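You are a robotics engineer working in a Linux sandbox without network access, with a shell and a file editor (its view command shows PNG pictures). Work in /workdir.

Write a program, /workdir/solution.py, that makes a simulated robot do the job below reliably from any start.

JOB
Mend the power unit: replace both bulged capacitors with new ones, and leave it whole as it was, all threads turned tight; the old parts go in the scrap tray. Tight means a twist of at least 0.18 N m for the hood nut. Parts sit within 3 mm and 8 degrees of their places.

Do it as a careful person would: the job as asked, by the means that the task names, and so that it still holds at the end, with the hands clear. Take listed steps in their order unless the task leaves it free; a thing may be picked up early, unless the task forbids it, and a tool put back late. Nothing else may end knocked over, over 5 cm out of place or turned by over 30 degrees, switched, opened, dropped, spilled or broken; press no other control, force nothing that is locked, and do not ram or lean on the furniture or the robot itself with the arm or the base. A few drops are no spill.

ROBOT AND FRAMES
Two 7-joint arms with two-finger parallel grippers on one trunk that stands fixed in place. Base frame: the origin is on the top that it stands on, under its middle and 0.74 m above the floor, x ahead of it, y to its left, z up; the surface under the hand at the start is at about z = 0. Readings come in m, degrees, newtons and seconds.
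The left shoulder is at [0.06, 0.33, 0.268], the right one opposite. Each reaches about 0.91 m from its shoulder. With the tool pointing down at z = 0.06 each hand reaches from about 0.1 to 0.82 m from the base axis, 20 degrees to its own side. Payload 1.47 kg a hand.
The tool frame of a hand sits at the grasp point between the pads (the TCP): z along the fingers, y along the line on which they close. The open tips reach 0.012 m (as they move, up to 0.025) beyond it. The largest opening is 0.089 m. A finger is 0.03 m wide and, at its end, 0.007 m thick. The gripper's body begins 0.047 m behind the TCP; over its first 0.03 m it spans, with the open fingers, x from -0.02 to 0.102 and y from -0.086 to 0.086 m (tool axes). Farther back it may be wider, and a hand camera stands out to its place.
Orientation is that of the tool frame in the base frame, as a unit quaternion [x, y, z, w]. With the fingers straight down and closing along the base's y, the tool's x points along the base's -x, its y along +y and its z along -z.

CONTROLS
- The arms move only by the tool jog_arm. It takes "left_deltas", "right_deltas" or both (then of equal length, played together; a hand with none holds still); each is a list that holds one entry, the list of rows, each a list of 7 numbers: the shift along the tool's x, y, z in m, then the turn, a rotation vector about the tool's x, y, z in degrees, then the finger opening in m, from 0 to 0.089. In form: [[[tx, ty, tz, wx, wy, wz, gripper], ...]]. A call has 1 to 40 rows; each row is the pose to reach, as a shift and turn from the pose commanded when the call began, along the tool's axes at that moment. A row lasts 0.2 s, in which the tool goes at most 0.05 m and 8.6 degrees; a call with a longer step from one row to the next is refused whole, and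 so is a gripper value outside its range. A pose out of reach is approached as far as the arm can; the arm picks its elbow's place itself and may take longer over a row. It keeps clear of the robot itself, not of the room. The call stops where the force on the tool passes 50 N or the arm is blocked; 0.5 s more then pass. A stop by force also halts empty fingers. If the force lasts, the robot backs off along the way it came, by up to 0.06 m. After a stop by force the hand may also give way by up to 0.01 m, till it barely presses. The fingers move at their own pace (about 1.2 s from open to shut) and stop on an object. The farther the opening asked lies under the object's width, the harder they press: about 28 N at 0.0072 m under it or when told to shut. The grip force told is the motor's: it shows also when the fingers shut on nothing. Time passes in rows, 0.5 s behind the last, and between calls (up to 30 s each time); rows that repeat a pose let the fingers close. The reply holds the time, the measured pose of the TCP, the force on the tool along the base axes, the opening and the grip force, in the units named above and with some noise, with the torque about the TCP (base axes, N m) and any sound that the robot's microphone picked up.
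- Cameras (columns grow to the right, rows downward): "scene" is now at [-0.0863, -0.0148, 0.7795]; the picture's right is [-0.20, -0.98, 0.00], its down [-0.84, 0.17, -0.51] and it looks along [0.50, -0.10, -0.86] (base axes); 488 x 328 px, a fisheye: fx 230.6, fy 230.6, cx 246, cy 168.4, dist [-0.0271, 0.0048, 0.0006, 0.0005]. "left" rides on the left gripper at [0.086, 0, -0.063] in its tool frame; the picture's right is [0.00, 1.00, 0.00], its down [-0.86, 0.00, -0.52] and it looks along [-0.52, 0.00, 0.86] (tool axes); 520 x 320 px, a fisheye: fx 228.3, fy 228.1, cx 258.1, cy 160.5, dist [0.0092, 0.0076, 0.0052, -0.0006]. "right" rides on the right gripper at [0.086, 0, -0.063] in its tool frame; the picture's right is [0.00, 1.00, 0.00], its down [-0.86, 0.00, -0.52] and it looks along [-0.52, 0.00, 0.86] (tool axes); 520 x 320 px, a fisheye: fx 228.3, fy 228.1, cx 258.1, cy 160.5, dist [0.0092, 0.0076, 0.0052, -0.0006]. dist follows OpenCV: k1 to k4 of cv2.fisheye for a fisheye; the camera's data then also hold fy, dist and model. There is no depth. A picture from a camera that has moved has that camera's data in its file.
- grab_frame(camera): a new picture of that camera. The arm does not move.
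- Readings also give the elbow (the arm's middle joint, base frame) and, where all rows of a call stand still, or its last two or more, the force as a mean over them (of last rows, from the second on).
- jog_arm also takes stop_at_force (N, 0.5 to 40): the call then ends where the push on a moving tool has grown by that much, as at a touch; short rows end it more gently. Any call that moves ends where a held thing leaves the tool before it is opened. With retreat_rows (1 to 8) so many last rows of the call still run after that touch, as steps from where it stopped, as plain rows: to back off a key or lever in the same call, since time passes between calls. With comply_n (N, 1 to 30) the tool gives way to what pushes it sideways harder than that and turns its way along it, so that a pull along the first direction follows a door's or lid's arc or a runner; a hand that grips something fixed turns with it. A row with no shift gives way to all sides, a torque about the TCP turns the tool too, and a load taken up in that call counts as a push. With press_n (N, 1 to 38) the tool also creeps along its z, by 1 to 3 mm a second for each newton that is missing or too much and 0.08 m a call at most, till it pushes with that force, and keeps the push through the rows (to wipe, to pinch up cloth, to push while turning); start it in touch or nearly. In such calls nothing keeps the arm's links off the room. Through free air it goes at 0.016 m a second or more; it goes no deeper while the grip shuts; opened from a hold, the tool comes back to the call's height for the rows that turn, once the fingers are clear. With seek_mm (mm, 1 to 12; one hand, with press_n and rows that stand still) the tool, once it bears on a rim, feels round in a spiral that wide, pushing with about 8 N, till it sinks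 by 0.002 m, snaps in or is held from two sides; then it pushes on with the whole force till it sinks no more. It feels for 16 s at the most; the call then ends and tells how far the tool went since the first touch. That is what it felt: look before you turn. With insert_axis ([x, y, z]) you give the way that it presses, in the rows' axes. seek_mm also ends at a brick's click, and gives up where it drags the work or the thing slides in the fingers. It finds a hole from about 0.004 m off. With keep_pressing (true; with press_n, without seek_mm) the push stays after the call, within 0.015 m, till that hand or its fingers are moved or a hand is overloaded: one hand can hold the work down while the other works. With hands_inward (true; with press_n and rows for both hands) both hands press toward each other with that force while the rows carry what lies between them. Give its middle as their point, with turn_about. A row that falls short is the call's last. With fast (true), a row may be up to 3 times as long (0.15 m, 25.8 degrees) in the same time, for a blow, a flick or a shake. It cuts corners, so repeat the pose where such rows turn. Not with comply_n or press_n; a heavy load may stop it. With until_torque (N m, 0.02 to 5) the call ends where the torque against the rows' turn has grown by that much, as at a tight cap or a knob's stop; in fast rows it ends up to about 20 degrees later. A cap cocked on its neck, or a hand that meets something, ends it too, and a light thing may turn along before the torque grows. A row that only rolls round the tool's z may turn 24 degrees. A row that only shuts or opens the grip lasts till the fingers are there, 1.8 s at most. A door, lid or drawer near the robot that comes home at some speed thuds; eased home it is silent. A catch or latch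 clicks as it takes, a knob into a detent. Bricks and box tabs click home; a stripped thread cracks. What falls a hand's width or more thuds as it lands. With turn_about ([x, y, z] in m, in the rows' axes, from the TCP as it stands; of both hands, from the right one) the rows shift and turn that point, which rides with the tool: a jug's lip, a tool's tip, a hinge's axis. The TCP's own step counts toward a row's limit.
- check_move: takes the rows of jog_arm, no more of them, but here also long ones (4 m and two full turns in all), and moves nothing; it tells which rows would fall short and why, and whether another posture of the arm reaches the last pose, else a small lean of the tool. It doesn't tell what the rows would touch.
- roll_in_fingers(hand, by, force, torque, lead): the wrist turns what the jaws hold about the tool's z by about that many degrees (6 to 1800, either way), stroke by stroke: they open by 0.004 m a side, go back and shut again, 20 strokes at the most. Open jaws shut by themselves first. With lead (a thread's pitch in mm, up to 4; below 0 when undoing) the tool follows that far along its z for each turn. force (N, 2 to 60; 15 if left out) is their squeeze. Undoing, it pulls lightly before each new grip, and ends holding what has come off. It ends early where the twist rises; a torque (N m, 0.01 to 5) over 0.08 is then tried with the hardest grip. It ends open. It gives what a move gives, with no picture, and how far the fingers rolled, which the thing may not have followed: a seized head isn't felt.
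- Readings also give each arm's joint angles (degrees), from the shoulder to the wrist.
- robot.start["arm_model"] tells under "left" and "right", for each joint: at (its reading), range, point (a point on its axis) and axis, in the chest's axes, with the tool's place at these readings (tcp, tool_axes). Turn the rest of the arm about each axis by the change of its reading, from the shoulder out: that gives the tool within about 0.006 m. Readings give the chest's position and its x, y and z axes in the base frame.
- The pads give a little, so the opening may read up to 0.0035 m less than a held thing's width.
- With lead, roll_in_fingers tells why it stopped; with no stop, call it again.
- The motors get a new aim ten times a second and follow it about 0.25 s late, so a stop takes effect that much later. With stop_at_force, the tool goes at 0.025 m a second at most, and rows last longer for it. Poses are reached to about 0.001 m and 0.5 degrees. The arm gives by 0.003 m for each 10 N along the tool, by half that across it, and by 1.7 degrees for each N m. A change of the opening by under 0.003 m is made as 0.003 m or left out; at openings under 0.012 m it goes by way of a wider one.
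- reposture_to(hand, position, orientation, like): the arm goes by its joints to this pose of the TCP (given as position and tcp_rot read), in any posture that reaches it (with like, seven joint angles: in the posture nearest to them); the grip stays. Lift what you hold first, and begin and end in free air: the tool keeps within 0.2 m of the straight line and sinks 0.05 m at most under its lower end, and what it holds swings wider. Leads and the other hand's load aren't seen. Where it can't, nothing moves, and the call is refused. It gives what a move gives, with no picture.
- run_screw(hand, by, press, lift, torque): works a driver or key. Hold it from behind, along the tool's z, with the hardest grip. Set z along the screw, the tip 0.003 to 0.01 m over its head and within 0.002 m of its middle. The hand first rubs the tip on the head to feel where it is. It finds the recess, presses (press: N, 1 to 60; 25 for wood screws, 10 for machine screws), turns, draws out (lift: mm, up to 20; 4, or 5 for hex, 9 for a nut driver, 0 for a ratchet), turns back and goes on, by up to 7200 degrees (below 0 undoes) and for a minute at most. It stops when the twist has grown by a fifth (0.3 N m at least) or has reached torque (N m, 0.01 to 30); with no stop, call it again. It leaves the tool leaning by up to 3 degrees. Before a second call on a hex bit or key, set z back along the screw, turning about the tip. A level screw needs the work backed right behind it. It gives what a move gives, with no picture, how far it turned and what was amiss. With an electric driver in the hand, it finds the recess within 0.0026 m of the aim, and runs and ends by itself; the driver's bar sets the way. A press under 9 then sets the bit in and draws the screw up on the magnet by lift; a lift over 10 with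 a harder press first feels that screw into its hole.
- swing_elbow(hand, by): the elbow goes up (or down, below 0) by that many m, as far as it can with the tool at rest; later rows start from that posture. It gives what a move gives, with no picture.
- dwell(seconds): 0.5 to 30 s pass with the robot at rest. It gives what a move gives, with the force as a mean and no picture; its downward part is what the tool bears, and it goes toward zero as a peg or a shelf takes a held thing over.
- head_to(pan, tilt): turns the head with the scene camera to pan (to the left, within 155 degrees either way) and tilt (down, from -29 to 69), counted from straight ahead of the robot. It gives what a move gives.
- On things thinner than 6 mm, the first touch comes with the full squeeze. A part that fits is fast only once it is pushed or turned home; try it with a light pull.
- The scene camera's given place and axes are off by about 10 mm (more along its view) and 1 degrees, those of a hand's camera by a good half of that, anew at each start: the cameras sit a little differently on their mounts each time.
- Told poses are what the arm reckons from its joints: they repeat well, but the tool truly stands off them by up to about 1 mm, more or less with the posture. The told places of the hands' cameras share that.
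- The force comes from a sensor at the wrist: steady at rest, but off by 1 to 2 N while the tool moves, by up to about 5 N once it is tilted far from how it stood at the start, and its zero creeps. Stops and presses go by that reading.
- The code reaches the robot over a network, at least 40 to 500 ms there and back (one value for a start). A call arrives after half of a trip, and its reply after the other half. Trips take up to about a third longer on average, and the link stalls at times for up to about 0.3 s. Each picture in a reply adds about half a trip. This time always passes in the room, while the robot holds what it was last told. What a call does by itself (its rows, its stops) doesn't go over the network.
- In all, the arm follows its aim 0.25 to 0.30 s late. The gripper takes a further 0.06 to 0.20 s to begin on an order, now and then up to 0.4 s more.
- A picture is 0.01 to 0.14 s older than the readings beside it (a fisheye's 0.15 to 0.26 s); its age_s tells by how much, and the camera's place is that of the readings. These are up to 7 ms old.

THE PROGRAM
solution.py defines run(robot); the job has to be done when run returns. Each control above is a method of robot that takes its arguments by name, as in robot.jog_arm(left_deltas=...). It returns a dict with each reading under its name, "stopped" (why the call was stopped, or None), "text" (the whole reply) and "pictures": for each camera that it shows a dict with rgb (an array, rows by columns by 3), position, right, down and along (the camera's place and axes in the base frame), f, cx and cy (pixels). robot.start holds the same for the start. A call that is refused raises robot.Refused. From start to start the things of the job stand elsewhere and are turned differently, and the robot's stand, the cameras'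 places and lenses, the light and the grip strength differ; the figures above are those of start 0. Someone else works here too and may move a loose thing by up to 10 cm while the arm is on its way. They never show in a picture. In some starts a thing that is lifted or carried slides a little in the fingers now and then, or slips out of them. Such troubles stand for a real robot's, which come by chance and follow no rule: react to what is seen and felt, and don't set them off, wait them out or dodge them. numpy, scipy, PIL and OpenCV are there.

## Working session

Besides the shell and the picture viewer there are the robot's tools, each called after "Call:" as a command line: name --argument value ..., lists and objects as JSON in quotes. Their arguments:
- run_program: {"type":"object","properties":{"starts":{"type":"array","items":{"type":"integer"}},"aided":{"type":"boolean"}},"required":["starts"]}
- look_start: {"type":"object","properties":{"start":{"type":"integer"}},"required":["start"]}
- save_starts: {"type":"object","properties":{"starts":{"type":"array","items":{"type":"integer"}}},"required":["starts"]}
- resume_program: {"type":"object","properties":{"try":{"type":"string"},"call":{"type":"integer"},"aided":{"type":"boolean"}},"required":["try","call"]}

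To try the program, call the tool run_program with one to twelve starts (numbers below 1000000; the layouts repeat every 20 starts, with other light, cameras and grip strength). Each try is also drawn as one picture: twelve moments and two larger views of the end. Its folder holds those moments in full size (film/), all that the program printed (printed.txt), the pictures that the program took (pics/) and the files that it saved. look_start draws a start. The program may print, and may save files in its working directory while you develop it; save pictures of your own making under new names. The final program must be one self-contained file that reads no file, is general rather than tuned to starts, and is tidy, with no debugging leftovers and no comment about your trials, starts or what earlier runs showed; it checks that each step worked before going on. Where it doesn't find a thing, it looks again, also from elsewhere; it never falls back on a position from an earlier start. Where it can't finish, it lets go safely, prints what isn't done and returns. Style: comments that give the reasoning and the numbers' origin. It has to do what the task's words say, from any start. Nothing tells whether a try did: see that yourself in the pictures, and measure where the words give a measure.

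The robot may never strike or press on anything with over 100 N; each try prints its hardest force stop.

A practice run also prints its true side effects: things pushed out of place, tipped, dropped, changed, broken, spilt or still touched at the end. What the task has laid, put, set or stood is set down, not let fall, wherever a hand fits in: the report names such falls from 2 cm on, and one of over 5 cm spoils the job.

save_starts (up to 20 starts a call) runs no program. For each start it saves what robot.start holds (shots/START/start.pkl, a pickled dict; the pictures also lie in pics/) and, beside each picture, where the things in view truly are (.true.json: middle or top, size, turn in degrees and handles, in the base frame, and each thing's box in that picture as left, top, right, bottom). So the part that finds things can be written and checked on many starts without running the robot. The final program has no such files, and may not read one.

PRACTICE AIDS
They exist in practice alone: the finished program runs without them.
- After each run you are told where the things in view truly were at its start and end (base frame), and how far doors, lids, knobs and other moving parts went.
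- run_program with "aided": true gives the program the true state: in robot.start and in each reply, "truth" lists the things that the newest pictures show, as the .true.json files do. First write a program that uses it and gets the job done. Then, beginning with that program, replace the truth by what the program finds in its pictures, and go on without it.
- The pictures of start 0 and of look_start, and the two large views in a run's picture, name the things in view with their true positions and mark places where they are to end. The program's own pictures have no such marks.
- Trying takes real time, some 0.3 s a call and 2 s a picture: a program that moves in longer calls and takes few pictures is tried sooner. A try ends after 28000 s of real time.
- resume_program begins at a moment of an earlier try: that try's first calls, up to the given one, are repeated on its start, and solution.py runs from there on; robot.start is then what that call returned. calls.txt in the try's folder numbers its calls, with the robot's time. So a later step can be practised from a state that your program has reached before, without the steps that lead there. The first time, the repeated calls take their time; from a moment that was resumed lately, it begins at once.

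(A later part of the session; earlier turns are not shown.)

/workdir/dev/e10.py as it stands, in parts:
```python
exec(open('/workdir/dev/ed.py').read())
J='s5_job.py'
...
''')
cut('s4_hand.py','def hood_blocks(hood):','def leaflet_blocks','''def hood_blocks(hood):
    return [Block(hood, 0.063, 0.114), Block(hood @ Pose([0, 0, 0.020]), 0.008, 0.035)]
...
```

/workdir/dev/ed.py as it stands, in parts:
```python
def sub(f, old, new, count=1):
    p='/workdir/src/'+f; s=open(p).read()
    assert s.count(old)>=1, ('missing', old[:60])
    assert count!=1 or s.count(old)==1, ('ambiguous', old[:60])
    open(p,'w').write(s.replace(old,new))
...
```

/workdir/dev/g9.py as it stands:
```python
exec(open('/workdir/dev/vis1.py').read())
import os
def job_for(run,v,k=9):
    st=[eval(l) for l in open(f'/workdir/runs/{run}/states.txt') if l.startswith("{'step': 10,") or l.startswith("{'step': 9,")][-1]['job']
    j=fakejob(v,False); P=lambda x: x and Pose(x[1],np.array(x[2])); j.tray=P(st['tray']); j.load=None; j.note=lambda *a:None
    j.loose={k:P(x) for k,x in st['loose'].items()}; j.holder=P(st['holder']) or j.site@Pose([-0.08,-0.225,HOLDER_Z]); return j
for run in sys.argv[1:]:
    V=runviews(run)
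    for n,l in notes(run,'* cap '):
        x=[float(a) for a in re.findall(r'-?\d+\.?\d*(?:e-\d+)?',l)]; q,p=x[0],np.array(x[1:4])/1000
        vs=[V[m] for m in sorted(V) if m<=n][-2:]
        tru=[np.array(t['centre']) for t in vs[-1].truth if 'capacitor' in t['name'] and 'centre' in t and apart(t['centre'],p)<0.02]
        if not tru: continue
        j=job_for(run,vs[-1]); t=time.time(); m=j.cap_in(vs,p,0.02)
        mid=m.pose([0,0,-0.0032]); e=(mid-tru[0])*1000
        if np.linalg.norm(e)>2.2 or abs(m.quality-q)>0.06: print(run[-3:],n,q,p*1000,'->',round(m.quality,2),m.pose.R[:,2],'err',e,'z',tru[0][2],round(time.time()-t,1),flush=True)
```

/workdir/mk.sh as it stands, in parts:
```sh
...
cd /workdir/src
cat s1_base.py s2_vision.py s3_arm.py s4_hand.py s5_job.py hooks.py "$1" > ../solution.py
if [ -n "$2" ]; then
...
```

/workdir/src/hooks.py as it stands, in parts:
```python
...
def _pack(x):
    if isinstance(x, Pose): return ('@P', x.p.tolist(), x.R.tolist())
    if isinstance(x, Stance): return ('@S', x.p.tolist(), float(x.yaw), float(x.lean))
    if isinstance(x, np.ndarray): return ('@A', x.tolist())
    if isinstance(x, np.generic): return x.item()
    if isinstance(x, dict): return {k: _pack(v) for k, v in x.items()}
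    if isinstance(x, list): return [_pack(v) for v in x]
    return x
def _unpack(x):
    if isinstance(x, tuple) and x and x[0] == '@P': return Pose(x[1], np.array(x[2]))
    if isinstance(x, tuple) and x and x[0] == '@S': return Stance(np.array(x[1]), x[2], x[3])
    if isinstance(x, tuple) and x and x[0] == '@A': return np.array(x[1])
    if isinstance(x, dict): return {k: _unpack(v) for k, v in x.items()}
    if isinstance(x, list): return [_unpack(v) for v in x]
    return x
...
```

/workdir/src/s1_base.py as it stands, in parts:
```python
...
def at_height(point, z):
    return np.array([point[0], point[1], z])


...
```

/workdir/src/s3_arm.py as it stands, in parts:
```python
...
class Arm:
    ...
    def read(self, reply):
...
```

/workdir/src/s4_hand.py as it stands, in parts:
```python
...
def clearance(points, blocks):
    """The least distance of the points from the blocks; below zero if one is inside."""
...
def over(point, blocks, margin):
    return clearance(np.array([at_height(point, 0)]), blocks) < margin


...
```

```bash
cd /workdir; sed -n 401,760p src/s5_job.py
```

```text
    def take_off(self, part):
        """Moves a part from the unit to a bare place on the mat, turned across the unit's row."""
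        arm = self.arm
        rest = self.site @ level(part.rest, MAT_Z, 90)
        if part.name in self.loose:
            # It fell.  It may stay if it lies flat beside the unit; a nut, out of the hood's way.
            pose = self.loose[part.name] = self.locate(part, self.loose[part.name])[0]
            if not self.over_unit(pose.p) and pose.p[2] < MAT_Z + part.height + 0.004 \
                    and (part.shape is not NUT or apart(pose.p, rest.p) < 0.03):
                return
        spot = self.free_spot(rest, *part.room)
        pose = self.known_pose(part)
        if part.shape is NUT and self.seated(part, pose):
            self.unscrew(part)
        else:
            self.pick(part, *self.locate(part, pose))
        clear = STUD_Z + 0.004 + part.height + part.above
        if arm.lift(max(clear, arm.aim.p[2] + 0.005)):
            raise Trouble(f'the {part.name} does not come off')
        if part.shape is NUT:                                           # whichever way up it is
            stance = Stance(spot.p + [0, 0, part.height + part.above], self.side_yaw(spot.p), arm.aim.lean)
        else:
            stance = stance_for(self.held, spot.p + [0, 0, part.height], arm.easy_yaw(spot.p, spot.yaw - yaw_in_hand(self.held)))
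        self.travel(raised(stance, 0.014), over=max(TRAVEL_Z, clear + 0.01))
        self.note('laid', part.name, self.lower(stance, MAT_Z + 0.004))
        self.loose[part.name] = self.release(part.opening)

    def seat_stance(self, shape, seat):
        """Where the hand is when its load sits on the seat, which is given in the unit's frame."""
        goal = self.unit @ seat
        yaw = self.side_yaw(goal.p) if shape is NUT else self.arm.easy_yaw(goal.p, goal.yaw - yaw_in_hand(self.held))
        return stance_for(self.held, goal.p, yaw)

    def mate(self, shape, seat, entry, force):
        """Brings the load down on pins or studs, aiming by a new picture at each try.

        entry: how far above its seat it first meets them; force: what may be used on it."""
        arm = self.arm
        for _ in range(4):
            arm.go(raised(self.seat_stance(shape, seat), entry + 0.006))
            view = self.look()
            self.recheck(shape, view)
            if shape is not HOOD:                                       # the hood hides the unit
                self.check_unit(view)
            stance = self.seat_stance(shape, seat)
            arm.go(raised(stance, entry + 0.003), exact=True)
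            if self.push_home(stance, entry, force):
                return
            if arm.lift(stance.p[2] + entry + 0.006):
                break
        raise Trouble(f'the {self.load} does not go in')

    def push_home(self, stance, entry, force):
        """Down till the load is stopped; then a yielding push lets chamfers guide it.

        If it does not sink even so, it bears on a rim, and feels round for the hole."""
        arm = self.arm
        touch = self.lower(stance)
        self.note('touch', (arm.pose.p - stance.p) * 1000, arm.force)
        home = SEATED + max(touch - entry, 0)                           # an early touch: it hangs lower than was thought
        for first in (True, False):
            left = arm.pose.p[2] - stance.p[2]
            if left > home and (first or left < touch - 0.005):
                arm.press(force, 2.0, comply_n=1)
                self.note('pushed', (arm.pose.p - stance.p) * 1000, arm.force)
            elif left > home:
                arm.press(force, 0.4, seek_mm=3)
                self.note('sought', (arm.pose.p - stance.p) * 1000, arm.force)
        return arm.pose.p[2] - stance.p[2] < home

    def upside_down(self):
        """Whether the flat nut in the fingers has its collar up."""
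        view = self.look()
        collar = collar_shows(view, fit([view], NUT, view.tool @ self.held).pose)
        self.note('collar', collar)
        return collar > 1.3                                             # 0.4 to 0.8 without, 2.5 with

    def tip_over(self, nut):
        """Turns the held nut by nearly a quarter, from its face to its rim or from there upright.

        At a lean of 72 degrees and 22 mm up, the fingertips and the motor just clear the mat."""
        arm = self.arm
        if stands(arm.pose @ self.held):                                # 72 degrees would not do: start from -10
            pose = self.loose[nut.name] = self.release(nut.opening, 0.025)
            stance = Stance(pose.p + turn('z', arm.aim.yaw) @ [-0.005, 0, 0.0185], arm.aim.yaw, -10.0)
            arm.go(raised(stance, 0.025), exact=True)
            self.grip(nut.name, pose @ Pose([0, 0, -DISC_H], turn('x', 180)), stance, nut.width)
        arm.go(arm.aim._replace(p=at_height(arm.aim.p, TRAVEL_Z)))
        spot = self.free_spot(self.site @ level([-0.03, 0.21], MAT_Z, 0), 0.04, 0.04)   # the hood has left it
        stances = [stance_for(self.held, spot.p, arm.easy_yaw(spot.p, yaw), 72.0) for yaw in (90, 75, 105, 60, 120, 135, 150)]
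        stances = [stance._replace(p=at_height(stance.p, MAT_Z + 0.022)) for stance in stances]
        self.loose[nut.name] = self.lean_down(stances, self.blocks(), 0.036)

    def take_upright(self, part):
        """Picks a loose part up, the right way up; returns False if it is on its seat already."""
        for _ in range(7):
            pose, view = self.locate(part, self.loose[part.name])
            self.loose[part.name] = pose
            if self.seated(part, pose):
                return False
            self.pick(part, pose, view)
            if part.shape is not NUT or stands(pose) and not self.upside_down():
                self.haven = pose.p, self.arm.aim.yaw
                return True
            self.tip_over(part)
        raise Trouble(f'the {part.name} cannot be turned upright')

    def put_back(self, part):
        """Sets a part on the studs again, the same way round as it was."""
        if part.shape is not NUT and self.over_unit(self.loose[part.name].p):
            if self.is_back(part):
                return
            self.take_off(part)
        self.sight_unit()
        if self.take_upright(part):
            # A loose nut comes to rest on the start of the thread.
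            seat = part.seat @ Pose([0, 0, THREAD * (part.shape is NUT)])
            entry = STUD_Z + part.height - seat.p[2]
            above = raised(self.seat_stance(part.shape, seat), entry + 0.014)
            self.travel(above, over=max(above.p[2], TRAVEL_Z + 0.005))
            self.mate(part.shape, seat, entry, 6)
            self.loose[part.name] = self.release(part.opening, 0.04)
        if not self.is_back(part):
            raise Trouble(f'the {part.name} is not in its place')

    def is_back(self, part):
        """Looks where the part is; if on its seat, it no longer counts as loose."""
        pose, _ = self.locate(part, self.loose[part.name])
        self.note('back', part.name, (self.unit.local(pose.p) - part.seat.p) * 1000, wrap(pose.yaw - self.unit.yaw, 180))
        self.loose[part.name] = pose
        if not self.seated(part, pose):
            return False
        del self.loose[part.name]
        if part is HOOD_PART:
            self.hood_seat = self.unit.inverse() @ level(pose.p, HOOD_Z, self.unit.yaw + wrap(pose.yaw - self.unit.yaw, 180))
        return True

    def straddle(self, nut):
        """Brings the open fingers down round the nut on its stud; returns the grasp point."""
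        arm = self.arm
        above = self.unit(nut.seat.p) + [0, 0, 0.045]
        self.travel(Stance(above, self.side_yaw(above)), nut.opening)
        self.check_unit(self.look())
        stance = Stance(self.unit(nut.seat.p) + [0, 0, nut.above], arm.aim.yaw)
        arm.go(raised(stance, 0.024), exact=True)
        if arm.feel(stance, 7):
            raise Trouble('the fingers met something on the way down')
        return stance.p

    def wind_up(self, point, way):
        """Rows that open, roll back and shut on the nut, and the stance where the stroke ends.

        way is 1 to undo and -1 to do up; the stroke follows the thread's lead."""
        arm = self.arm
        start = Stance(point, arm.middle_yaw(point) - way * STROKE / 2)
        end = Stance(point + [0, 0, way * STROKE / 360 * PITCH], start.yaw + way * STROKE)
        arm.holding = None
        return [(arm.aim, 0.034)] + arm.line(arm.aim, start, 0.034) + [(start, 0)], end

    def unscrew(self, nut):
        """Turns the nut off stroke by stroke, till a light pull finds it free; ends holding it."""
        arm = self.arm
        point = self.straddle(nut)
        for stroke in range(14):
            risen = stroke * STROKE / 360 * PITCH
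            rows, end = self.wind_up(point + [0, 0, min(risen, THREAD - 0.0005)], 1)
            if arm.play(rows + arm.line(rows[-1][0], end, 0)) or abs(arm.width - nut.width) > 0.004:
                raise Trouble('the nut is not in the fingers')
            if risen > THREAD - PITCH:
                arm.holding, self.load, self.haven = nut.width, nut.name, None
                self.held = Pose([0, 0, nut.above], np.diag([-1.0, 1.0, -1.0]))
                if not arm.feel(raised(end, 0.006), 5, stride=0.0015):
                    return
        raise Trouble('the nut does not come free')

    def run_down(self, nut):
        """Turns the nut on stroke by stroke; returns whether it came tight."""
        arm = self.arm
        point = self.straddle(nut) + [0, 0, 0.001]
        zero = arm.torque[2]
        for stroke in range(14):
            rows, end = self.wind_up(point, -1)
            if arm.play(rows) or abs(arm.width - nut.width) > 0.004:
                raise Trouble('the nut is not in the fingers')
            stopped = arm.play(arm.line(arm.aim, end, 0), until_torque=0.1)
            self.note('stroke', stroke, arm.aim.yaw - end.yaw, arm.force, arm.torque)
            if stopped and arm.aim.yaw - end.yaw > 45 and self.twist_home(zero) > TIGHT:
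                return True
        return False

    def twist_home(self, zero):
        """Turns a seated nut on; returns the twist that three readings have reached.

        A stop lets the wrist spring back, so it goes in small steps without one.  The reading
        jitters, and swells and fades as the pads ride over the knurl; they slip at about
        0.4 N m, which spares the thread."""
        arm, twists = self.arm, [0, 0, 0]
        for _ in range(20):
            arm.play([(arm.aim._replace(yaw=arm.aim.yaw - 3), 0)] * 3)
            twists.append(arm.torque[2] - zero)
            if sorted(twists)[-3] > TIGHT + 0.04:
                break
        self.note('twists', zero, twists[3:])
        return sorted(twists)[-3]

    def tighten(self, nut):
        """A crossed thread is tight too, so the fingertips then feel whether the nut is down."""
        arm = self.arm
        if nut.name in self.loose:
            self.put_back(nut)
        tight = self.run_down(nut)
        down = arm.aim._replace(p=at_height(arm.aim.p, HOOD_Z + NUT_H + REACH_OF_TIPS))
        arm.fingers(nut.opening)
        arm.go(raised(down, 0.010))
        arm.fingers(0.014)
        proud = self.lower(down)
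        self.note('proud', proud * 1000)
        arm.go(raised(down, 0.025))
        if not tight or proud > THREAD / 2:
            self.take_off(nut)
            raise Trouble(f'the {nut.name} did not run true on its thread')

    # ------------------------------------------------------------------------ loose capacitors

    def cap_in(self, views, point, reach):
        """The capacitor that best explains the views near the point, with its top the right way."""
        floors = [TRAY_FLOOR_Z] if self.in_tray(point) else [floor for floor in self.floors(point, 0.02) if floor <= MAT_Z]
        floors += [HOLDER_Z] * over(point, holder_blocks(self.holder), 0.012)
        states = [(floor + CAP_R, LYING_TURNS) for floor in floors if floor]
        states += [(HOLDER_Z + CAP_H / 2, STANDING_TURNS), (floors[0] + CAP_H / 2, UPENDED_TURNS)]
        match = best_of(fit(views, CAP, search(view, CAP, at_height(point, z), reach, turns)[0].pose, rise=0.006, tilt=8)
                        for z, turns in states for view in views)
        cap = match.pose
        if stands(cap):
            return match
        # One end may lie up on something.
        across = np.cross(cap.R[:, 2], [0, 0, 1])
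        tipped = [Rotation.from_rotvec(across * angle, degrees=True).as_matrix() @ cap.R for angle in (-14, 14, -28, 28)]
        tipped = [search(view, CAP, at_height(cap.p, floors[0] + CAP_R + abs(R[2, 2]) * CAP_H / 2), 0.008, [R])[0].pose
                  for R in tipped for view in views]
        match = best_of([match] + [fit(views, CAP, pose, rise=0.006, tilt=8) for pose in tipped])
        cap = match.pose
        self.note('free', match.quality, cap.p * 1000, cap.R[:, 2])
        if abs(cap.R[2, 2]) < np.sin(np.radians(10)):
            # A smaller slope cannot be told from above, and nothing here is thin enough to cause it.
            floor = min(floors, key=lambda floor: abs(floor + CAP_R - cap.p[2]))
            cap = fit(views, CAP, Pose(at_height(cap.p, floor + CAP_R), lying(heading(cap.R[:, 2]), -heading(cap.R[2])))).pose
        ends = [pins_show(views, cap, end) for end in (-1, 1)]
        self.note('pins', ends)
        if ends[1] > ends[0]:
            cap = fit(views, CAP, cap @ Pose(R=turn('x', 180))).pose
        return match._replace(pose=cap)

    def cap_guesses(self, view, place):
        """What might be loose capacitors in a view, the likeliest first."""
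        states = [(MAT_Z + CAP_R, [lying(towards, roll) for towards in range(0, 180, 15) for roll in (0, 60, -60, 180)], LYING_TURNS),
                  (HOLDER_Z + CAP_H / 2, STANDING_TURNS[::3], STANDING_TURNS), (MAT_Z + CAP_H / 2, UPENDED_TURNS[::3], UPENDED_TURNS)]
        guesses, found = [], []
        for z, rough, fine in states:
            poses = [match.pose for match in scan(view, CAP, at_height(place, z), 0.15, rough) if self.could_be_loose(view, match.pose)][:8]
            poses += [search(view, CAP, pose.p, 0.008, fine)[0].pose for pose in poses]
            guesses += [fit([view], CAP, pose, rise=0.003, tilt=5) for pose in poses]
        for match in sorted(guesses, key=lambda match: -match.evidence):
            if match.quality > 0.45 and all(apart(match.pose.p, other.pose.p) > 0.022 for other in found):
                found.append(match)
        return found

    def could_be_loose(self, view, cap):
        """Leaves out the unit, the leaflet and the dark fingers."""
        sight = view.tool.local(cap.p) - self.mount.p
        return not self.over_unit(cap.p) and -sight[0] < 0.72 * sight[2] and self.site.local(cap.p)[0] < LEAFLET_X - 0.01

    def loose_caps(self, bulged):
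        """Looks further and further round; yields each find with a close view of it."""
        def order(cap):
            """First what looks the right kind; then what was last handled, or else stands ready."""
            unlike = (streaked([view], cap) > 0.05) != bulged
            return unlike, apart(cap.p, near) if 'capacitor' in self.loose else not self.in_holder(cap, 0.008)

        self.locate_tray()
        view, tried = self.locate_holder(), []
        near = at_height(self.loose.get('capacitor', self.holder).p, HOLDER_Z)
        for count, place in enumerate(self.places_round(near)):
            if count or apart(place, self.holder.p) > 0.02:
                view = self.look_at(place, z=0.16)
            # What is in the tray stays there, unless it is a new one.
            guesses = [guess for guess in self.cap_guesses(view, place) if not self.in_tray(guess.pose.p)
                       or not bulged and guess.quality > 0.6 and streaked([view], guess.pose) < 0.05]
            self.note('guesses', [(round(g.quality, 2), round(g.evidence), np.round(g.pose.p * 1000), round(streaked([view], g.pose), 2)) for g in guesses])
            for guess in sorted(guesses, key=lambda guess: order(guess.pose))[:3]:
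                if all(apart(point, guess.pose.p) > 0.01 for point in tried):
                    tried.append(guess.pose.p)
                    # Two close views at right angles give the whole pose, but one may be against the light.
                    views = [self.look_at(guess.pose.p, self.side_yaw(guess.pose.p) + more, 0.125) for more in (90, 0)]
                    match = self.cap_in(views, guess.pose.p, 0.02)
                    brown = streaked(views, match.pose)
                    self.note('cap', match.quality, match.pose.p * 1000, match.pose.R[:, 2], match.pose.yaw, brown)
                    # A shadow along a wall looks like one too, but would lie partly in the wall.
                    if match.quality > 0.44 and brown < 0.5 and (brown > 0.07) == bulged and self.could_be_loose(views[1], match.pose) \
                            and clearance(match.pose(CAP_BODY), self.blocks()) > -0.005:
                        yield match._replace(quality=max(match.quality, (match.quality + guess.quality) / 2)), views[1]

    def find_loose(self, bulged):
        """A loose capacitor, old or new, and the blocks round it.

        Shadows match by up to 0.55, and so may a capacitor in shade: such a find is the last resort.
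        So is a standing one that the fingers could not get at, for the other may be in their way."""
        finds = []
        for (cap, quality, _), view in self.loose_caps(bulged):
            if stands(cap) and any(apart(cap.p, place) < 0.006 for place, _ in self.moves):
                quality = min(quality, 0.59)
            if quality > 0.5:
                finds.append((quality, cap, view))
            if quality > 0.6:
                break
        if not finds:
            raise Trouble('no such capacitor is to be found')
        _, cap, view = max(finds, key=lambda find: find[0])
        if upright(cap):                                                # its stripe does not show from above
            cap = turned_to(cap, self.side_yaw(cap.p) + 180)
        self.loose['capacitor'] = cap
        others = [other.pose for other in self.cap_guesses(view, cap.p) if apart(other.pose.p, cap.p) > 0.02 and other.quality > 0.7]
        return cap, self.blocks() + [cap_block(other) for other in others]

    def in_holder(self, cap, within=0.004):
        return upright(cap) and any(apart(cap.p, self.holder([0, y, 0])) < within for y in HOLES)

    def take_standing(self, cap):
        """Grips a standing capacitor from above, with the camera on its stripe if the wrist can."""
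        arm, views = self.arm, []
        for _ in range(4):
            self.travel(Stance(cap.p + [0, 0, CAP_ABOVE + 0.04], arm.easy_yaw(cap.p, cap.yaw + 180)), 0.037)
            views.append(self.look())
            guess = search(views[-1], CAP, cap.p, 0.005, [cap.R @ R for R in STANDING_TURNS])[0].pose
            guess = turned_to(guess, stripe_heading(views, guess))
            if self.in_holder(guess, 0.006):                            # then it rests on its flat underside
                match = fit(views, CAP, level(guess.p, self.holder.p[2] + CAP_H / 2, guess.yaw))
            else:
                match = fit(views, CAP, guess, rise=0.003, tilt=4)
            self.note('standing', match.quality, match.pose.p * 1000, match.pose.yaw, guess.yaw)
            if fit(views[-1:], CAP, match.pose).quality < 0.4:
                raise Trouble('the capacitor is no longer where it was seen')
            turned, cap = wrap(match.pose.yaw - cap.yaw), match.pose
            if abs(turned) < 15:
                break
        stance = Stance(cap([0, 0, CAP_ABOVE]), arm.easy_yaw(cap.p, cap.yaw + 180))
        self.untried(cap, 'grip')
        arm.go(raised(stance, 0.03), exact=True)
        self.grip('capacitor', cap, stance, 2 * CAP_R)
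        self.moves.clear()
        return cap

    def untried(self, cap, move):
        """Notes a move; False if it was made before on a capacitor in that place, so in vain."""
        if any(move == earlier and apart(cap.p, place) < 0.006 for place, earlier in self.moves):
            return False
        self.moves.append((cap.p, move))
        return True

    def take_lying(self, cap, blocks, leaning):
```

```bash
cd /workdir; sed -n 761,1100p src/s5_job.py; cat src/s6_run.py; cat src/d_fault.py src/d_drop.py src/d_all.py; cat dev/vis1.py; cat dev/lg.sh dev/ed.py
```

```text
        """Grips a lying capacitor across its body if the fingers have room; returns whether they had.

        leaning: the hand leans 20 degrees towards its top, so that at 70 it would stand upright."""
        if stands(cap):
            return not leaning and self.take_anyhow(cap, blocks)
        arm = self.arm
        towards, pitch = heading(cap.R[:, 2]), np.degrees(np.arcsin(cap.R[2, 2]))
        yaw = arm.easy_yaw(cap.p, towards + 180, 360 if leaning else 180)
        grasps = side_grasps(cap, yaw, pitch - 20, (0.006, 0.011, 0.003)) if leaning else side_grasps(cap, yaw, 0.0, (0, 0.008, -0.008))
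        room, stance, opening = roomiest(grasps, blocks)
        self.note('room', leaning, room, wrap(yaw - towards, 180), opening)
        above = Stance(at_height(cap.p, TRAVEL_Z), yaw)
        if abs(wrap(yaw - towards, 180)) > 1 or room < 0.002 or not arm.reaches(above, raised(stance, 0.05), stance) \
                or not self.untried(cap, 'leaning grip' if leaning else 'grip'):
            return False
        self.travel(above, opening)
        arm.go(raised(stance, 0.05))
        match = fit([self.look()], CAP, cap, tilt=1)
        self.note('pregrasp', match.quality, (match.pose.p - cap.p) * 1000)
        if match.quality < 0.15 or apart(match.pose.p, cap.p) > 0.003:  # it is in the hand's shade
            raise Trouble('the capacitor is no longer where it was seen')
        arm.go(raised(stance, 0.03), exact=True)
        self.grip('capacitor', cap, stance, 2 * CAP_R)
        self.moves.clear()
        arm.go(raised(stance, 0.05), above)
        return True

    def take_anyhow(self, cap, blocks):
        """Lifts a capacitor in any pose if the fingers have room; returns whether they had."""
        room, stance, opening = roomiest(any_grasps(cap, heading(cap.R[:, 2])), blocks)
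        self.note('fish', room, stance and (stance.p - cap.p) * 1000, stance and stance.yaw, opening)
        if room < 0.0005 or not self.untried(cap, 'grip'):
            return False
        stance = stance._replace(yaw=self.arm.easy_yaw(stance.p, stance.yaw, 180))
        self.travel(stance._replace(p=at_height(stance.p, cap_block(cap).top.p[2] + 0.010 + REACH_OF_TIPS)), opening, exact=True)
        self.grip('capacitor', cap, stance, 2 * CAP_R)
        if self.arm.lift(0.155):
            raise Trouble('the fallen capacitor is caught')
        self.moves.clear()
        return True

    def drag_clear(self, cap, blocks):
        """Slides a hemmed-in capacitor to where the fingers fit, their tips riding on its back."""
        arm = self.arm
        yaw = arm.easy_yaw(cap.p, heading(cap.R[:, 2]), 180)
        rides = [(Stance(cap.p + turn('z', yaw) @ [along, aside, 0.011 + REACH_OF_TIPS], yaw), 0.012)
                 for aside in (0, 0.003, -0.003) for along in (0, 0.008, -0.008, 0.016, -0.016)]
        room, stance, _ = roomiest(rides, blocks)
        if room < 0:                                                    # then crosswise, by friction alone
            stance = roomiest(rides + [(rides[0][0]._replace(yaw=arm.easy_yaw(cap.p, yaw + 90, 180)), 0.012)], blocks)[1]
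        outline = cap_block(cap)
        body = at_height(outline.top.p, cap.p[2]) + chop(rectangle(outline.half_x, outline.half_y, 0), 0.004)[:, 0] @ outline.top.R.T
        hand = tool_pose(stance)(gripper_points(0.012))

        def squeeze(points, shift):
            way = min(clearance(points + shift * share, blocks) for share in (0.2, 0.4, 0.6, 0.8, 1))
            return max(min(clearance(points, blocks), 0.002) - way, 0)

        def merit(shift):
            room = roomiest(side_grasps(Pose(cap.p + shift, cap.R), yaw, 0, [0]), blocks)[0]
            spare = min(clearance(body + shift, blocks), 0.018)
            return room + spare / 5 - 3 * (squeeze(body, shift) + squeeze(hand, shift)) - np.linalg.norm(shift) / 100

        shifts = [outline.top.R @ turn('z', angle) @ [length, 0, 0] for length in (0.015, 0.03, 0.045, 0.06) for angle in range(0, 360, 30)]
        shifts = sorted((shift for shift in shifts if not self.over_unit(cap.p) or self.over_unit(cap.p + shift, -0.01)), key=merit, reverse=True)
        shift = next((shift for shift in shifts if self.untried(cap, ('drag', heading(shift) // 60))), shifts[0])
        self.note('drag', shift * 1000, (stance.p - cap.p) * 1000)
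        self.travel(stance._replace(p=at_height(stance.p, outline.top.p[2] + 0.010 + REACH_OF_TIPS)), 0.012, exact=True)
        if arm.feel(raised(stance, -0.004), 3, stride=0.002):
            arm.play(arm.line(arm.aim, arm.aim._replace(p=arm.aim.p + shift), 0.012, 0.003), press_n=5)
            arm.aim = arm.aim._replace(p=arm.pose.p)
        arm.go(raised(arm.aim, 0.04))
        self.loose['capacitor'] = Pose(cap.p + shift, cap.R)

    def cap_in_unit(self):
        """The pose of a capacitor that has fallen on the circuit board, or None.

        It may lean in any way among the other parts, so it is looked at from four sides."""
        self.sight_unit()
        views, near = [], self.loose['capacitor'].p
        for _ in range(2):
            point = self.unit(np.clip(self.unit.local(near), [-0.03, -0.08, TRAVEL_Z], [0.03, 0.08, TRAVEL_Z]))
            for yaw in self.arm.middle_yaw(point) + np.array([-135, -45, 45, 135]):
                self.travel(Stance(point, yaw), 0.089)
                views.append(self.look())
            cap, hidden = stray_cap(views, self.unit, unit_blocks(self.unit, self.filled))
            self.note('stray', hidden, self.unit.local(cap.p) * 1000, cap.R[:, 2])
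            if hidden < 100:
                return None
            if apart(cap.p, near) < 0.045:
                break
            near = cap.p
        self.loose['capacitor'] = cap
        return cap

    def fish_out(self):
        """Lifts a fallen capacitor out of the unit; returns whether there was one."""
        for _ in range(5):
            cap = 'capacitor' in self.loose and self.over_unit(self.loose['capacitor'].p, 0.05) and self.cap_in_unit()
            if not cap or self.take_anyhow(cap, self.blocks()):
                return bool(cap)
            self.drag_clear(cap, self.blocks())
        raise Trouble('the fallen capacitor cannot be gripped')

    # ------------------------------------------------------------------------ old capacitors

    def socket(self, y):
        """A seated capacitor's pose in the unit's frame; every stripe faces the same end."""
        return level([0, y], BOARD_Z + CAP_H / 2, -90)

    def tell_bulged(self):
        self.sight_unit()
        views = [self.look_at(self.unit([0, y, BOARD_Z + CAP_H]), self.unit.yaw + 180, 0.15) for y in (0.044, -0.044)]
        stains = {y: stained(views, self.unit @ self.socket(y)) for y in SOCKETS}
        self.note('stains', stains)
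        ranked = sorted(SOCKETS, key=stains.get, reverse=True)
        if stains[ranked[1]] < 2 * stains[ranked[2]] + 0.05:
            raise Trouble('it is not clear which capacitors are bulged')
        self.bulged = sorted(ranked[:2])
        self.scrapped = self.tray_share(self.locate_tray())

    def tray_floor(self, x=0.0, y=0.0):
        return self.tray @ Pose([x, y, TRAY_FLOOR_Z - TRAY_Z])

    def tray_share(self, view):
        share = covered(view, self.tray_floor(), 0.04, 0.056)
        self.note('tray share', share)
        return share

    def tray_gained(self):
        """Whether one more capacitor lies in the tray; each hides a tenth of its floor or more."""
        share = self.tray_share(self.locate_tray())
        if share < self.scrapped + 0.04:
            return False
        self.scrapped = share
        self.loose.pop('capacitor', None)
        return True

    def pull(self, y, bulged=True):
        """Draws a capacitor straight out of its socket, which takes about 9 N."""
        arm = self.arm
        self.travel(Stance(self.unit([0, y, 0.108]), self.unit.yaw + 90), 0.035)
        view = self.look()
        self.check_unit(view)
        cap = self.unit @ self.socket(y)
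        self.note('old', fit([view], CAP, cap).quality, stained([view], cap))
        if bulged and stained([view], cap) < 0.2:
            if 'capacitor' in self.loose:                               # it came out before it slipped
                self.filled.discard(y)
            raise Moved('the bulged capacitor is not where it was')
        stance = Stance(cap.p + [0, 0, CAP_ABOVE], cap.yaw + 180)
        arm.descend(raised(stance, 0.03), exact=True)
        self.grip('capacitor', cap, stance, 2 * CAP_R)
        if arm.feel(raised(stance, 0.02), 25, stride=0.003):
            raise Trouble('the capacitor does not come out')
        self.filled.discard(y)

    def retrieve(self):
        """Picks up an old capacitor that has fallen beside the unit."""
        for _ in range(4):
            cap, blocks = self.find_loose(bulged=True)
            if upright(cap):
                return self.take_standing(cap)
            if self.take_lying(cap, blocks, leaning=False):
                return cap
            self.drag_clear(cap, blocks)
        raise Trouble('the fallen capacitor cannot be gripped')

    def scrap(self):
        """Sets the held capacitor down on the barer half of the tray's floor."""
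        arm = self.arm
        self.travel(Stance(at_height(self.tray.p, 0.155), self.side_yaw(self.tray.p)), over=0.155)
        view = self.locate_tray()
        spot = min((self.tray_floor(y=y) for y in (0.029, -0.029)), key=lambda spot: covered(view, spot, 0.035, 0.02))
        cap = arm.pose @ self.held
        on_pins = cap.R[2, 2] > 0.94
        yaw = arm.easy_yaw(spot.p, spot.yaw + 90 * on_pins, 180)
        point = spot.p + [0, 0, resting_height(cap)]
        if on_pins:
            # It cannot stand on its pins and tips over to its left, so it is given room there.
            point -= 0.02 * (tool_pose(Stance(point, yaw)) @ self.held).R[:, 1]
        stance = stance_for(self.held, point, yaw, 0.0)
        self.travel(raised(stance, 0.02))
        self.note('scrap', self.lower(stance, 0.008))
        self.loose['capacitor'] = self.release(0.036)

    def remove_cap(self, index):
        y = self.bulged[index]
        if y in self.filled:
            self.pull(y)
        elif self.tray_gained():
            return
        elif not self.fish_out():
            self.retrieve()
        self.scrap()
        if not self.tray_gained():
            raise Trouble('the old capacitor is not in the tray')

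    # ------------------------------------------------------------------------ new capacitors

    def stand_in_holder(self, blocks):
        """Stands the held capacitor in a free hole of the holder; returns its pose there."""
        arm = self.arm
        view = self.locate_holder()
        holes = [self.holder @ Pose([0, y, 0]) for y in HOLES]
        self.note('holes', [fit([view], HOLE, hole).quality for hole in holes])
        holes = sorted((hole.p + [0, 0, CAP_H / 2] for hole in holes if fit([view], HOLE, hole).quality > 0.6),
                       key=lambda hole: -apart(hole, self.unit.p))
        leaning = stance_for(self.held, np.zeros(3), 0).lean > 30
        yaws = LEANING_YAWS if leaning else [self.unit.yaw - 90 - yaw_in_hand(self.held)]
        cap = self.lean_down([stance_for(self.held, hole, arm.easy_yaw(hole, yaw)) for hole in holes for yaw in yaws], blocks, 0.036)
        self.loose['capacitor'] = level(cap.p, holes[0][2], cap.yaw)
        return self.loose['capacitor']

    def lay_aside(self):
        """Lays the held capacitor down where it can be taken with a leaning hand."""
        arm = self.arm
        spot = self.free_spot(self.site @ level([-0.135, -0.08], MAT_Z, 0), 0.035, 0.04)
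        lean = 40.0 * (self.held.R[2, 2] > 0.8)                         # on its flat top it tips only beyond 32 degrees
        cap = tool_pose(Stance(np.zeros(3), 0.0, lean)) @ self.held
        yaw = arm.easy_yaw(spot.p, self.site.yaw - 90 - heading(cap.R[:, 2]))
        stance = stance_for(self.held, spot.p + [0, 0, resting_height(cap)], yaw, lean)
        self.travel(raised(stance, 0.014))
        self.note('aside', self.lower(stance, MAT_Z + 0.004))
        self.loose['capacitor'] = self.release(0.036)

    def standing_spare(self):
        """Finds a spare and, if it lies, stands it in the holder."""
        for _ in range(6):
            cap, blocks = self.find_loose(bulged=False)
            if upright(cap):
                return cap, blocks
            if self.take_lying(cap, blocks, leaning=True):
                return self.stand_in_holder(blocks), blocks
            if self.take_lying(cap, blocks, leaning=False):
                self.lay_aside()
            else:
                self.drag_clear(cap, blocks)
        raise Trouble('no spare capacitor could be stood up')

    def take_spare(self):
        """Ends with a new capacitor held from above, its stripe towards the camera."""
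        cap, blocks = self.standing_spare()
        for _ in range(3):
            cap = self.take_standing(cap)
            if self.in_holder(cap) and abs(wrap(yaw_in_hand(self.held) - 180)) < 10:
                self.haven = cap.p, self.arm.aim.yaw
                return
            cap = self.stand_in_holder(blocks)
        raise Trouble('the spare capacitor cannot be gripped square')

    def install_cap(self, index):
        y = self.bulged[index]
        seat = self.socket(y)
        self.sight_unit()
        if y in self.filled:                                            # an earlier try left it there askew
            self.pull(y, bulged=False)
            self.stand_in_holder(self.blocks())
        elif self.fish_out():
            self.lay_aside()
        self.take_spare()
        self.recheck(HELD_CAP, self.look())
        self.travel(raised(self.seat_stance(HELD_CAP, seat), 0.06), over=0.155)
        self.arm.descend(raised(self.seat_stance(HELD_CAP, seat), PIN_H + 0.006))
        self.mate(HELD_CAP, seat, PIN_H, 18)                            # the pins slide from 10 N on
        self.release(0.035, 0.04)
        self.filled.add(y)
        self.loose.pop('capacitor', None)
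        match = fit([self.look()], CAP, self.unit @ seat, rise=0.004, tilt=3)
        self.note('new', match.quality, (self.unit.local(match.pose.p) - seat.p) * 1000, match.pose.yaw - self.unit.yaw, match.pose.R[:2, 2] * 57.3)
        if match.quality < 0.35 or np.linalg.norm(self.unit.local(match.pose.p) - seat.p) > 0.004:
            raise Trouble('the new capacitor does not sit right')

    # ------------------------------------------------------------------------ all of it

    def park_right_arm(self):
        """Out to its own side, turning with the shoulder so that the wrist stays as it is."""
        arm = Arm(self.robot, 'right')
        up = Stance(np.array([0.3, arm.aim.p[1], 0.36]), arm.aim.yaw)
        arm.go(arm.aim._replace(p=at_height(arm.aim.p, 0.36)), up, Stance(np.array([0.2, -0.6, 0.36]), arm.aim.yaw - 90))

    def withdraw(self):
        """High over the front of the unit."""
        self.travel(Stance(self.site([-0.02, -0.05, 0.22]), self.site.yaw + 90))

    def attempt(self, step, *arguments, tries=8):
        """Runs a step, which must be able to start from whatever an earlier try left behind."""
        moved = False
        for left in reversed(range(tries)):
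            try:
                if self.site and abs(self.arm.joints[2]) > 30:          # straight moves let the elbow wander
                    self.withdraw()
                    self.arm.straighten()
                if moved:
                    self.sight_unit()
                return step(*arguments)
            except (Trouble, self.robot.Refused) as trouble:
                print(f'{step.__name__.replace("_", " ")}: {trouble}')
                moved = isinstance(trouble, Moved)
                self.let_go()
                if not left:
                    raise

    def steps(self):
        """(what, how, with what), in the leaflet's order."""
        return [('clear the right arm away', self.park_right_arm), ('find the unit', self.find_unit),
                *[(f'take the {part.name} off', self.take_off, part) for part in (*NUTS, HOOD_PART, BAR_PART)],
                ('tell the bulged capacitors', self.tell_bulged),
                *[(f'scrap bulged capacitor {k + 1}', self.remove_cap, k) for k in range(2)],
                *[(f'fit new capacitor {k + 1}', self.install_cap, k) for k in range(2)],
                *[(f'put the {part.name} back', self.put_back, part) for part in (BAR_PART, HOOD_PART, *NUTS)],
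                *[(f'tighten the {nut.name}', self.tighten, nut) for nut in NUTS],
                ('withdraw the hand', self.withdraw)]


def run(robot):
    job = Job(robot)
    steps = job.steps()
    for done, (_, step, *arguments) in enumerate(steps):
        try:
            job.attempt(step, *arguments)
        except Exception as error:                                      # whatever it was, the hand must end clear
            job.let_go()
            print(f'Stopped: {error}.  Not done: ' + ', '.join(what for what, *_ in steps[done:]) + '.')
            return
    print('Done: both capacitors are replaced, the old ones are in the tray and the nuts are tight.')
CAP_T, TRIES = 2000, 4
def body(job):
    rng = np.random.default_rng(START + 7)
    w = np.array([1, 1, 1, 1, 0.5, 0.5, 3, 3, 1, 1, 1, 1.0])
    targets = set(rng.choice([2, 3, 4, 5, 7, 8, 9, 10, 11, 12, 13, 14], 3, replace=False, p=w / w.sum()).tolist())
    print('* targets', targets)
    arm, play, now = job.arm, job.arm.play, [0]
    def faulty(rows, **options):
        far = np.linalg.norm(rows[-1][0].p - arm.aim.p) > 0.03
        if now[0] in targets and job.load and arm.holding and far and not options and len(rows) < 33 and rng.random() < 0.4:
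            targets.discard(now[0]); k = int(rng.integers(0, len(rows)))
            print('== DROP', job.load, np.round(job.unit.local(rows[k][0].p) * 1000))
            rows = rows + rows[-1:] * 7
            rows = [(s, arm.holding + 0.012 if k <= i < k + 3 else o) for i, (s, o) in enumerate(rows)]
        return play(rows, **options)
    arm.play = faulty
    for k in range(99):
        if k < len(job.steps()):
            now[0] = k; do_steps(job, [k])
def run(robot): dev_run(robot, body)
def get(job):
    if not job.fish_out(): job.retrieve()
def body(job):
    do_steps(job, range(7))
    arm = job.arm
    rng = np.random.default_rng(START)
    k = START % 2
    if k: job.remove_cap(0)
    y = job.bulged[k]; job.pull(y)
    for trial in range(20):
        if job.robot.t > 800: break
        if trial == 0:
            arm.go(Stance(job.unit([0, y, rng.uniform(0.09, 0.15)]), arm.aim.yaw))
        else:
            p = job.unit([rng.uniform(-0.025, 0.035), np.clip(y + rng.normal(0, 0.035), -0.09, 0.09), 0.135])
            job.travel(Stance(p, arm.easy_yaw(p, rng.uniform(0, 360))), over=0.145)
        print('== DROP', trial, job.robot.t, job.unit.local(arm.pose.p) * 1000)
        arm.fingers(0.04); job.let_go()
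        checkpoint(job, 100 + trial)
        job.attempt(get, job, tries=3)
    print('== SCRAP', job.robot.t)
    job.scrap(); job.note('gained', job.tray_gained())
def run(robot): dev_run(robot, body)
def run(robot): dev_run(robot, do_steps)
import pickle, glob, json, time, sys
exec(open('/workdir/src/s1_base.py').read()); exec(open('/workdir/src/s2_vision.py').read())
def save(name, im): cv2.imwrite('/workdir/view/'+name+'.png', np.clip(im,0,255).astype(np.uint8)[...,::-1])
def shots(d): return [pickle.load(open(f,'rb')) for f in sorted(glob.glob(f'/workdir/runs/{d}/shot_*.pkl'))]
_a=np.arctan2(0.5175,0.8557)
M0=Pose([0.086,0,-0.063],np.array([[0,-np.cos(_a),-np.sin(_a)],[1,0,0],[0,-np.sin(_a),np.cos(_a)]]))
def campose(p):
    u,_,vt=np.linalg.svd(np.column_stack([p['right'],p['down'],p['along']])); return Pose(p['position'],u@vt)
def mkview(s,mount=M0):
    t=campose(s['pic'])@M0.inverse()
    if 'p' in s: t.p=np.array(s['p'])
    return View(s['pic'],t,mount,0.089)
def load(f):
    j=json.load(open(f.replace('.png','.json'))); j['rgb']=cv2.imread(f)[...,::-1].copy(); return dict(pic=j)
def draw(view,shape,pose,sc=4,half=50,im=None,size=None):
    c=view.pixels(pose.p); 
    if size: sc=size/(2*half)
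    Mx=np.array([[-sc,0,sc*(half+c[0])],[0,-sc,sc*(half+c[1])]])
    n=int(2*half*sc)
    im=cv2.warpAffine(255*(view.rgb/255)**0.7,Mx,(n,n),flags=cv2.INTER_CUBIC)
    im=np.clip(im,0,255).astype(np.uint8)
    for a,b in view.pixels(pose(shape.edges(pose.local(view.eye.p))))@Mx[:,:2].T+Mx[:,2]:
        m=(a+b)/2; cv2.circle(im,tuple(int(v*16) for v in m),16,(0,255,0),-1,cv2.LINE_AA,4)
    return im
def grid(ims,cols):
    h=max(i.shape[0] for i in ims); w=max(i.shape[1] for i in ims)
    ims=[np.pad(i,((0,h-i.shape[0]),(0,w-i.shape[1]),(0,0))) for i in ims]; ims+=[ims[0]*0]*(-len(ims)%cols)
    return np.vstack([np.hstack(ims[i:i+cols]) for i in range(0,len(ims),cols)])
def tr(s,name): return [t for t in s['truth'] if t['name']==name and 'centre' in t]
for _f in ('s3_arm','s4_hand','s5_job'): exec(open(f'/workdir/src/{_f}.py').read())
np.set_printoptions(suppress=True, linewidth=200, precision=2)
def runviews(run):
    vs=pickle.load(open(f'/workdir/runs/{run}/views.pkl','rb'))
    fs=sorted(glob.glob(f'/workdir/runs/{run}/pics/*_left.png'),key=lambda f:int(f.split('/')[-1].split('_')[0]))
    fs=[f for f in fs if not f.endswith('/000_left.png')]
    pics=[load(f)['pic'] for f in fs]
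    out={}; k=0
    for v in vs:
        t=Pose(*v['tool']); e=t(M0.p)
        while k<len(pics) and np.linalg.norm(np.array(pics[k]['position'])-e)>0.004: k+=1
        if k>=len(pics): break
        w=View(pics[k],t,Pose(*v['mount']),v['w']); w.truth=v['truth']; w.unit=v['unit'] and Pose(*v['unit']); w.file=fs[k]; w.w=v['w']; out[v['n']]=w; k+=1
    return out
def fakejob(v,hood_on=True):
    j=Job.__new__(Job); j.unit=v.unit; j.site=v.unit; j.loose={} if hood_on else {"hood":Pose()}; j.mount=v.tool.inverse()@v.eye; j.tray=j.holder=None; j.filled=set(SOCKETS); j.note=lambda *a:print('   *',*a); return j
import re
def notes(run, key):
    """(n of last picture, line) for notes starting with key"""
    n=0; out=[]
    for l in open(f'/workdir/runs/{run}/log.txt'):
        m=re.match(r'\s*\[(\d+)\] t=\S+ pic',l)
        if m: n=int(m.group(1))
        if l.startswith(key): out.append((n,l.strip()))
    return out
def step_views(run,k):
    on=False; out=[]
    for l in open(f'/workdir/runs/{run}/log.txt'):
        if l.startswith('== '): on=l.split()[1]==str(k)
        m=re.match(r'\s*\[(\d+)\] t=\S+ pic',l)
        if m and on: out.append(int(m.group(1)))
    return out
def full(view,shape,pose,sc=2):
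    im=cv2.resize(255*(view.rgb/255)**0.7,None,fx=sc,fy=sc,interpolation=cv2.INTER_CUBIC); im=np.clip(im,0,255).astype(np.uint8)
    if shape:
        pc=pose(shape.edges(pose.local(view.eye.p))).mean(1)
        for m,s in zip((view.pixels(pc)+0.5)*sc-0.5,view.shows(pc)): cv2.circle(im,tuple(int(v*16) for v in m),16,(0,255,0) if s else (255,0,255),-1,cv2.LINE_AA,4)
    return im
FLIP=np.diag([-1.0,1.0,-1.0])
#!/bin/bash
# compact log view: lg.sh run [from [to]]
sed -e 's/left joints allow a turn about the tool.s z of: \[[^]]*\]//; s/right joints allow.*//' -e 's/  */ /g' -e 's/, / /g' -e "s/{'stop_at_force': \([0-9.]*\)}/sf\1/" -e 's/STOP stopped in row \([0-9]*\) (left hand): the force on the tool changed by as much as was asked.\{0,8\}/TOUCH r\1/' -e 's/ lean=-\?0\.[0-2]//' /workdir/runs/$1/log.txt | grep -v '^ *\[[0-9]*\] t=[0-9.]* pic' | grep -v '^ *File\|~~\|^  *[a-z]\|^$\|^During' | awk -v a="${2:-0}" -v b="${3:-99999}" '{ if (match($0,/^ *\[[0-9]+\]/)) { n=substr($0,RSTART,RLENGTH); gsub(/[^0-9]/,"",n); n+=0 } if (n>=a+0 && n<=b+0) print }' | { if [ -z "$Q" ]; then sed 's/ q=\[[^]]*\]//'; else cat; fi; } | cut -c1-${W:-260}
def sub(f, old, new, count=1):
    p='/workdir/src/'+f; s=open(p).read()
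    assert s.count(old)>=1, ('missing', old[:60])
    assert count!=1 or s.count(old)==1, ('ambiguous', old[:60])
    open(p,'w').write(s.replace(old,new))
def cut(f, a, b, new):
    p='/workdir/src/'+f; s=open(p).read()
    assert s.count(a)==1, ('start', s.count(a), a[:60])
    i=s.index(a); j=s.index(b,i+1) if b else len(s)
    open(p,'w').write(s[:i]+new+s[j:])
```

```bash
cd /workdir; cp -r src src_bak6
python3 - <<'E'
exec(open('/workdir/dev/ed.py').read())
sub('hooks.py',"    if isinstance(x, list): return [_pack(v) for v in x]\n","    if isinstance(x, list): return [_pack(v) for v in x]\n    if isinstance(x, tuple): return ('@T', [_pack(v) for v in x])\n")
sub('hooks.py',"    if isinstance(x, dict): return {k: _unpack(v) for k, v in x.items()}\n","    if isinstance(x, tuple) and x and x[0] == '@T': return tuple(_unpack(v) for v in x[1])\n    if isinstance(x, dict): return {k: _unpack(v) for k, v in x.items()}\n")
s=open('/workdir/dev/g9.py').read()
s=s.replace("st=[eval(l) for","st=[eval(l,{'array':np.array,'np':np}) for")
open('/workdir/dev/g9.py','w').write(s)
E
ls runs | grep -E '^02[2-5]'; R=($(ls runs | grep '^024')); (timeout 550 python3 dev/g9.py ${R[@]:0:6} > /tmp/g9a.txt 2>&1 &) ; timeout 550 python3 dev/g9.py ${R[@]:6:6} > /tmp/g9b.txt 2>&1; sleep 5; cat /tmp/g9a.txt /tmp/g9b.txt
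```

```text
022_start100
022_start106
022_start109
022_start111
022_start112
022_start113
022_start114
022_start115
022_start116
022_start117
022_start118
022_start119
023_start100
023_start101
023_start102
023_start103
023_start104
023_start105
023_start106
023_start107
023_start108
023_start109
023_start110
023_start111
024_start120
024_start122
024_start123
024_start124
024_start126
024_start128
024_start131
024_start132
024_start135
024_start136
024_start138
024_start139
025_start128
Traceback (most recent call last):
  File "/workdir/dev/g9.py", line 14, in <module>
    j=job_for(run,vs[-1]); t=time.time(); m=j.cap_in(vs,p,0.02)
                                            ~~~~~~~~^^^^^^^^^^^
  File "<string>", line 628, in cap_in
TypeError: can't multiply sequence by non-int of type 'numpy.bool'
Traceback (most recent call last):
  File "/workdir/dev/g9.py", line 14, in <module>
    j=job_for(run,vs[-1]); t=time.time(); m=j.cap_in(vs,p,0.02)
                                            ~~~~~~~~^^^^^^^^^^^
  File "<string>", line 628, in cap_in
TypeError: can't multiply sequence by non-int of type 'numpy.bool'
```

```bash
cd /workdir
python3 - <<'E'
exec(open('/workdir/dev/ed.py').read())
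sub('s4_hand.py',"    return clearance(np.array([at_height(point, 0)]), blocks) < margin","    return bool(clearance(np.array([at_height(point, 0)]), blocks) < margin)")
E
R=($(ls runs | grep '^024')); (timeout 550 python3 dev/g9.py ${R[@]:0:6} > /tmp/g9a.txt 2>&1 &) ; timeout 550 python3 dev/g9.py ${R[@]:6:6} > /tmp/g9b.txt 2>&1; sleep 15; cat /tmp/g9a.txt /tmp/g9b.txt
```

```text
123 170 0.48 [ 425.13 -106.62   20.5 ] -> 0.53 [ 1.   -0.01  0.  ] err [1.82 1.17 0.5 ] z 0.024 1.5
123 180 0.87 [ 360.66 -239.97   20.5 ] -> 0.87 [ 1.   -0.01 -0.  ] err [1.47 2.06 0.5 ] z 0.02 1.5
123 201 0.9 [ 361.08 -229.75   20.5 ] -> 0.9 [ 1.   -0.04 -0.  ] err [1.89 1.38 0.5 ] z 0.02 1.5
123 238 0.42 [ 290.63 -159.75   20.5 ] -> 0.76 [-0.07  0.01 -1.  ] err [0.49 0.68 1.33] z 0.032 2.0
123 336 0.48 [ 280.68 -154.96   20.5 ] -> 0.84 [-0.  0. -1.] err [ 0.98  0.88 -0.54] z 0.032 1.2
123 369 0.42 [259.17  28.34  29.57] -> 0.86 [-0. -0. -1.] err [ 0.25  0.58 -0.96] z 0.032 1.2
124 293 0.52 [270.8    1.54  20.5 ] -> 0.52 [ 0.2  -0.98 -0.  ] err [ 3.16 -2.32  0.5 ] z 0.02 1.4
124 311 0.5 [270.75   1.57  20.5 ] -> 0.6 [-0.02  0.02 -1.  ] err [  5.02 -13.08  10.96] z 0.02 1.1
124 329 0.72 [270.36   1.37  20.5 ] -> 0.5 [ 0.18 -0.98  0.  ] err [ 2.59 -2.31  0.5 ] z 0.02 1.4
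124 348 0.49 [273.42   0.38  20.99] -> 0.49 [ 0.19 -0.96  0.19] err [2.86 1.18 0.35] z 0.02 1.3
126 173 0.65 [315.18 -49.96  25.55] -> 0.8 [-0.37  0.93 -0.  ] err [0.36 0.91 0.5 ] z 0.02 1.4
126 239 0.62 [317.71 -52.47  36.5 ] -> 0.62 [ 0.38 -0.92  0.  ] err [-5.91  2.46  0.5 ] z 0.02 1.4
126 255 0.63 [313.9  -52.21  20.5 ] -> 0.82 [-0.37  0.93  0.  ] err [0.2  0.64 0.5 ] z 0.02 1.3
126 275 0.51 [314.03 -49.31  36.5 ] -> 0.54 [-0.4   0.89  0.24] err [-3.72  0.86  7.11] z 0.02 1.2
126 291 0.52 [321.65 -55.03  20.5 ] -> 0.63 [-0.38  0.88  0.28] err [-2.57 -2.46  6.79] z 0.02 1.3
126 301 0.51 [312.93 -48.26  20.5 ] -> 0.52 [-0.38  0.9  -0.18] err [-1.88 -3.54  8.42] z 0.02 1.2
126 336 0.54 [307.66 -83.44  20.5 ] -> 0.42 [-0.13  0.99 -0.  ] err [11.4   2.22  0.5 ] z 0.02 1.3
126 461 0.81 [271.08   7.14  36.5 ] -> 0.9 [-0.05 -1.   -0.  ] err [-1.14 -0.03  0.5 ] z 0.036 2.0
136 176 0.42 [309.01 -28.67  20.5 ] -> 0.82 [ 0.47 -0.86 -0.18] err [-0.36  0.14 -1.27] z 0.036 2.2
138 233 0.67 [ 215.97 -323.34   20.5 ] -> 0.67 [-1.   -0.07 -0.  ] err [-0.93  4.9   8.5 ] z 0.012 1.4
138 251 0.62 [ 216.27 -320.83   20.5 ] -> 0.62 [-1.   -0.08 -0.  ] err [-0.55  7.41  8.5 ] z 0.012 1.4
```

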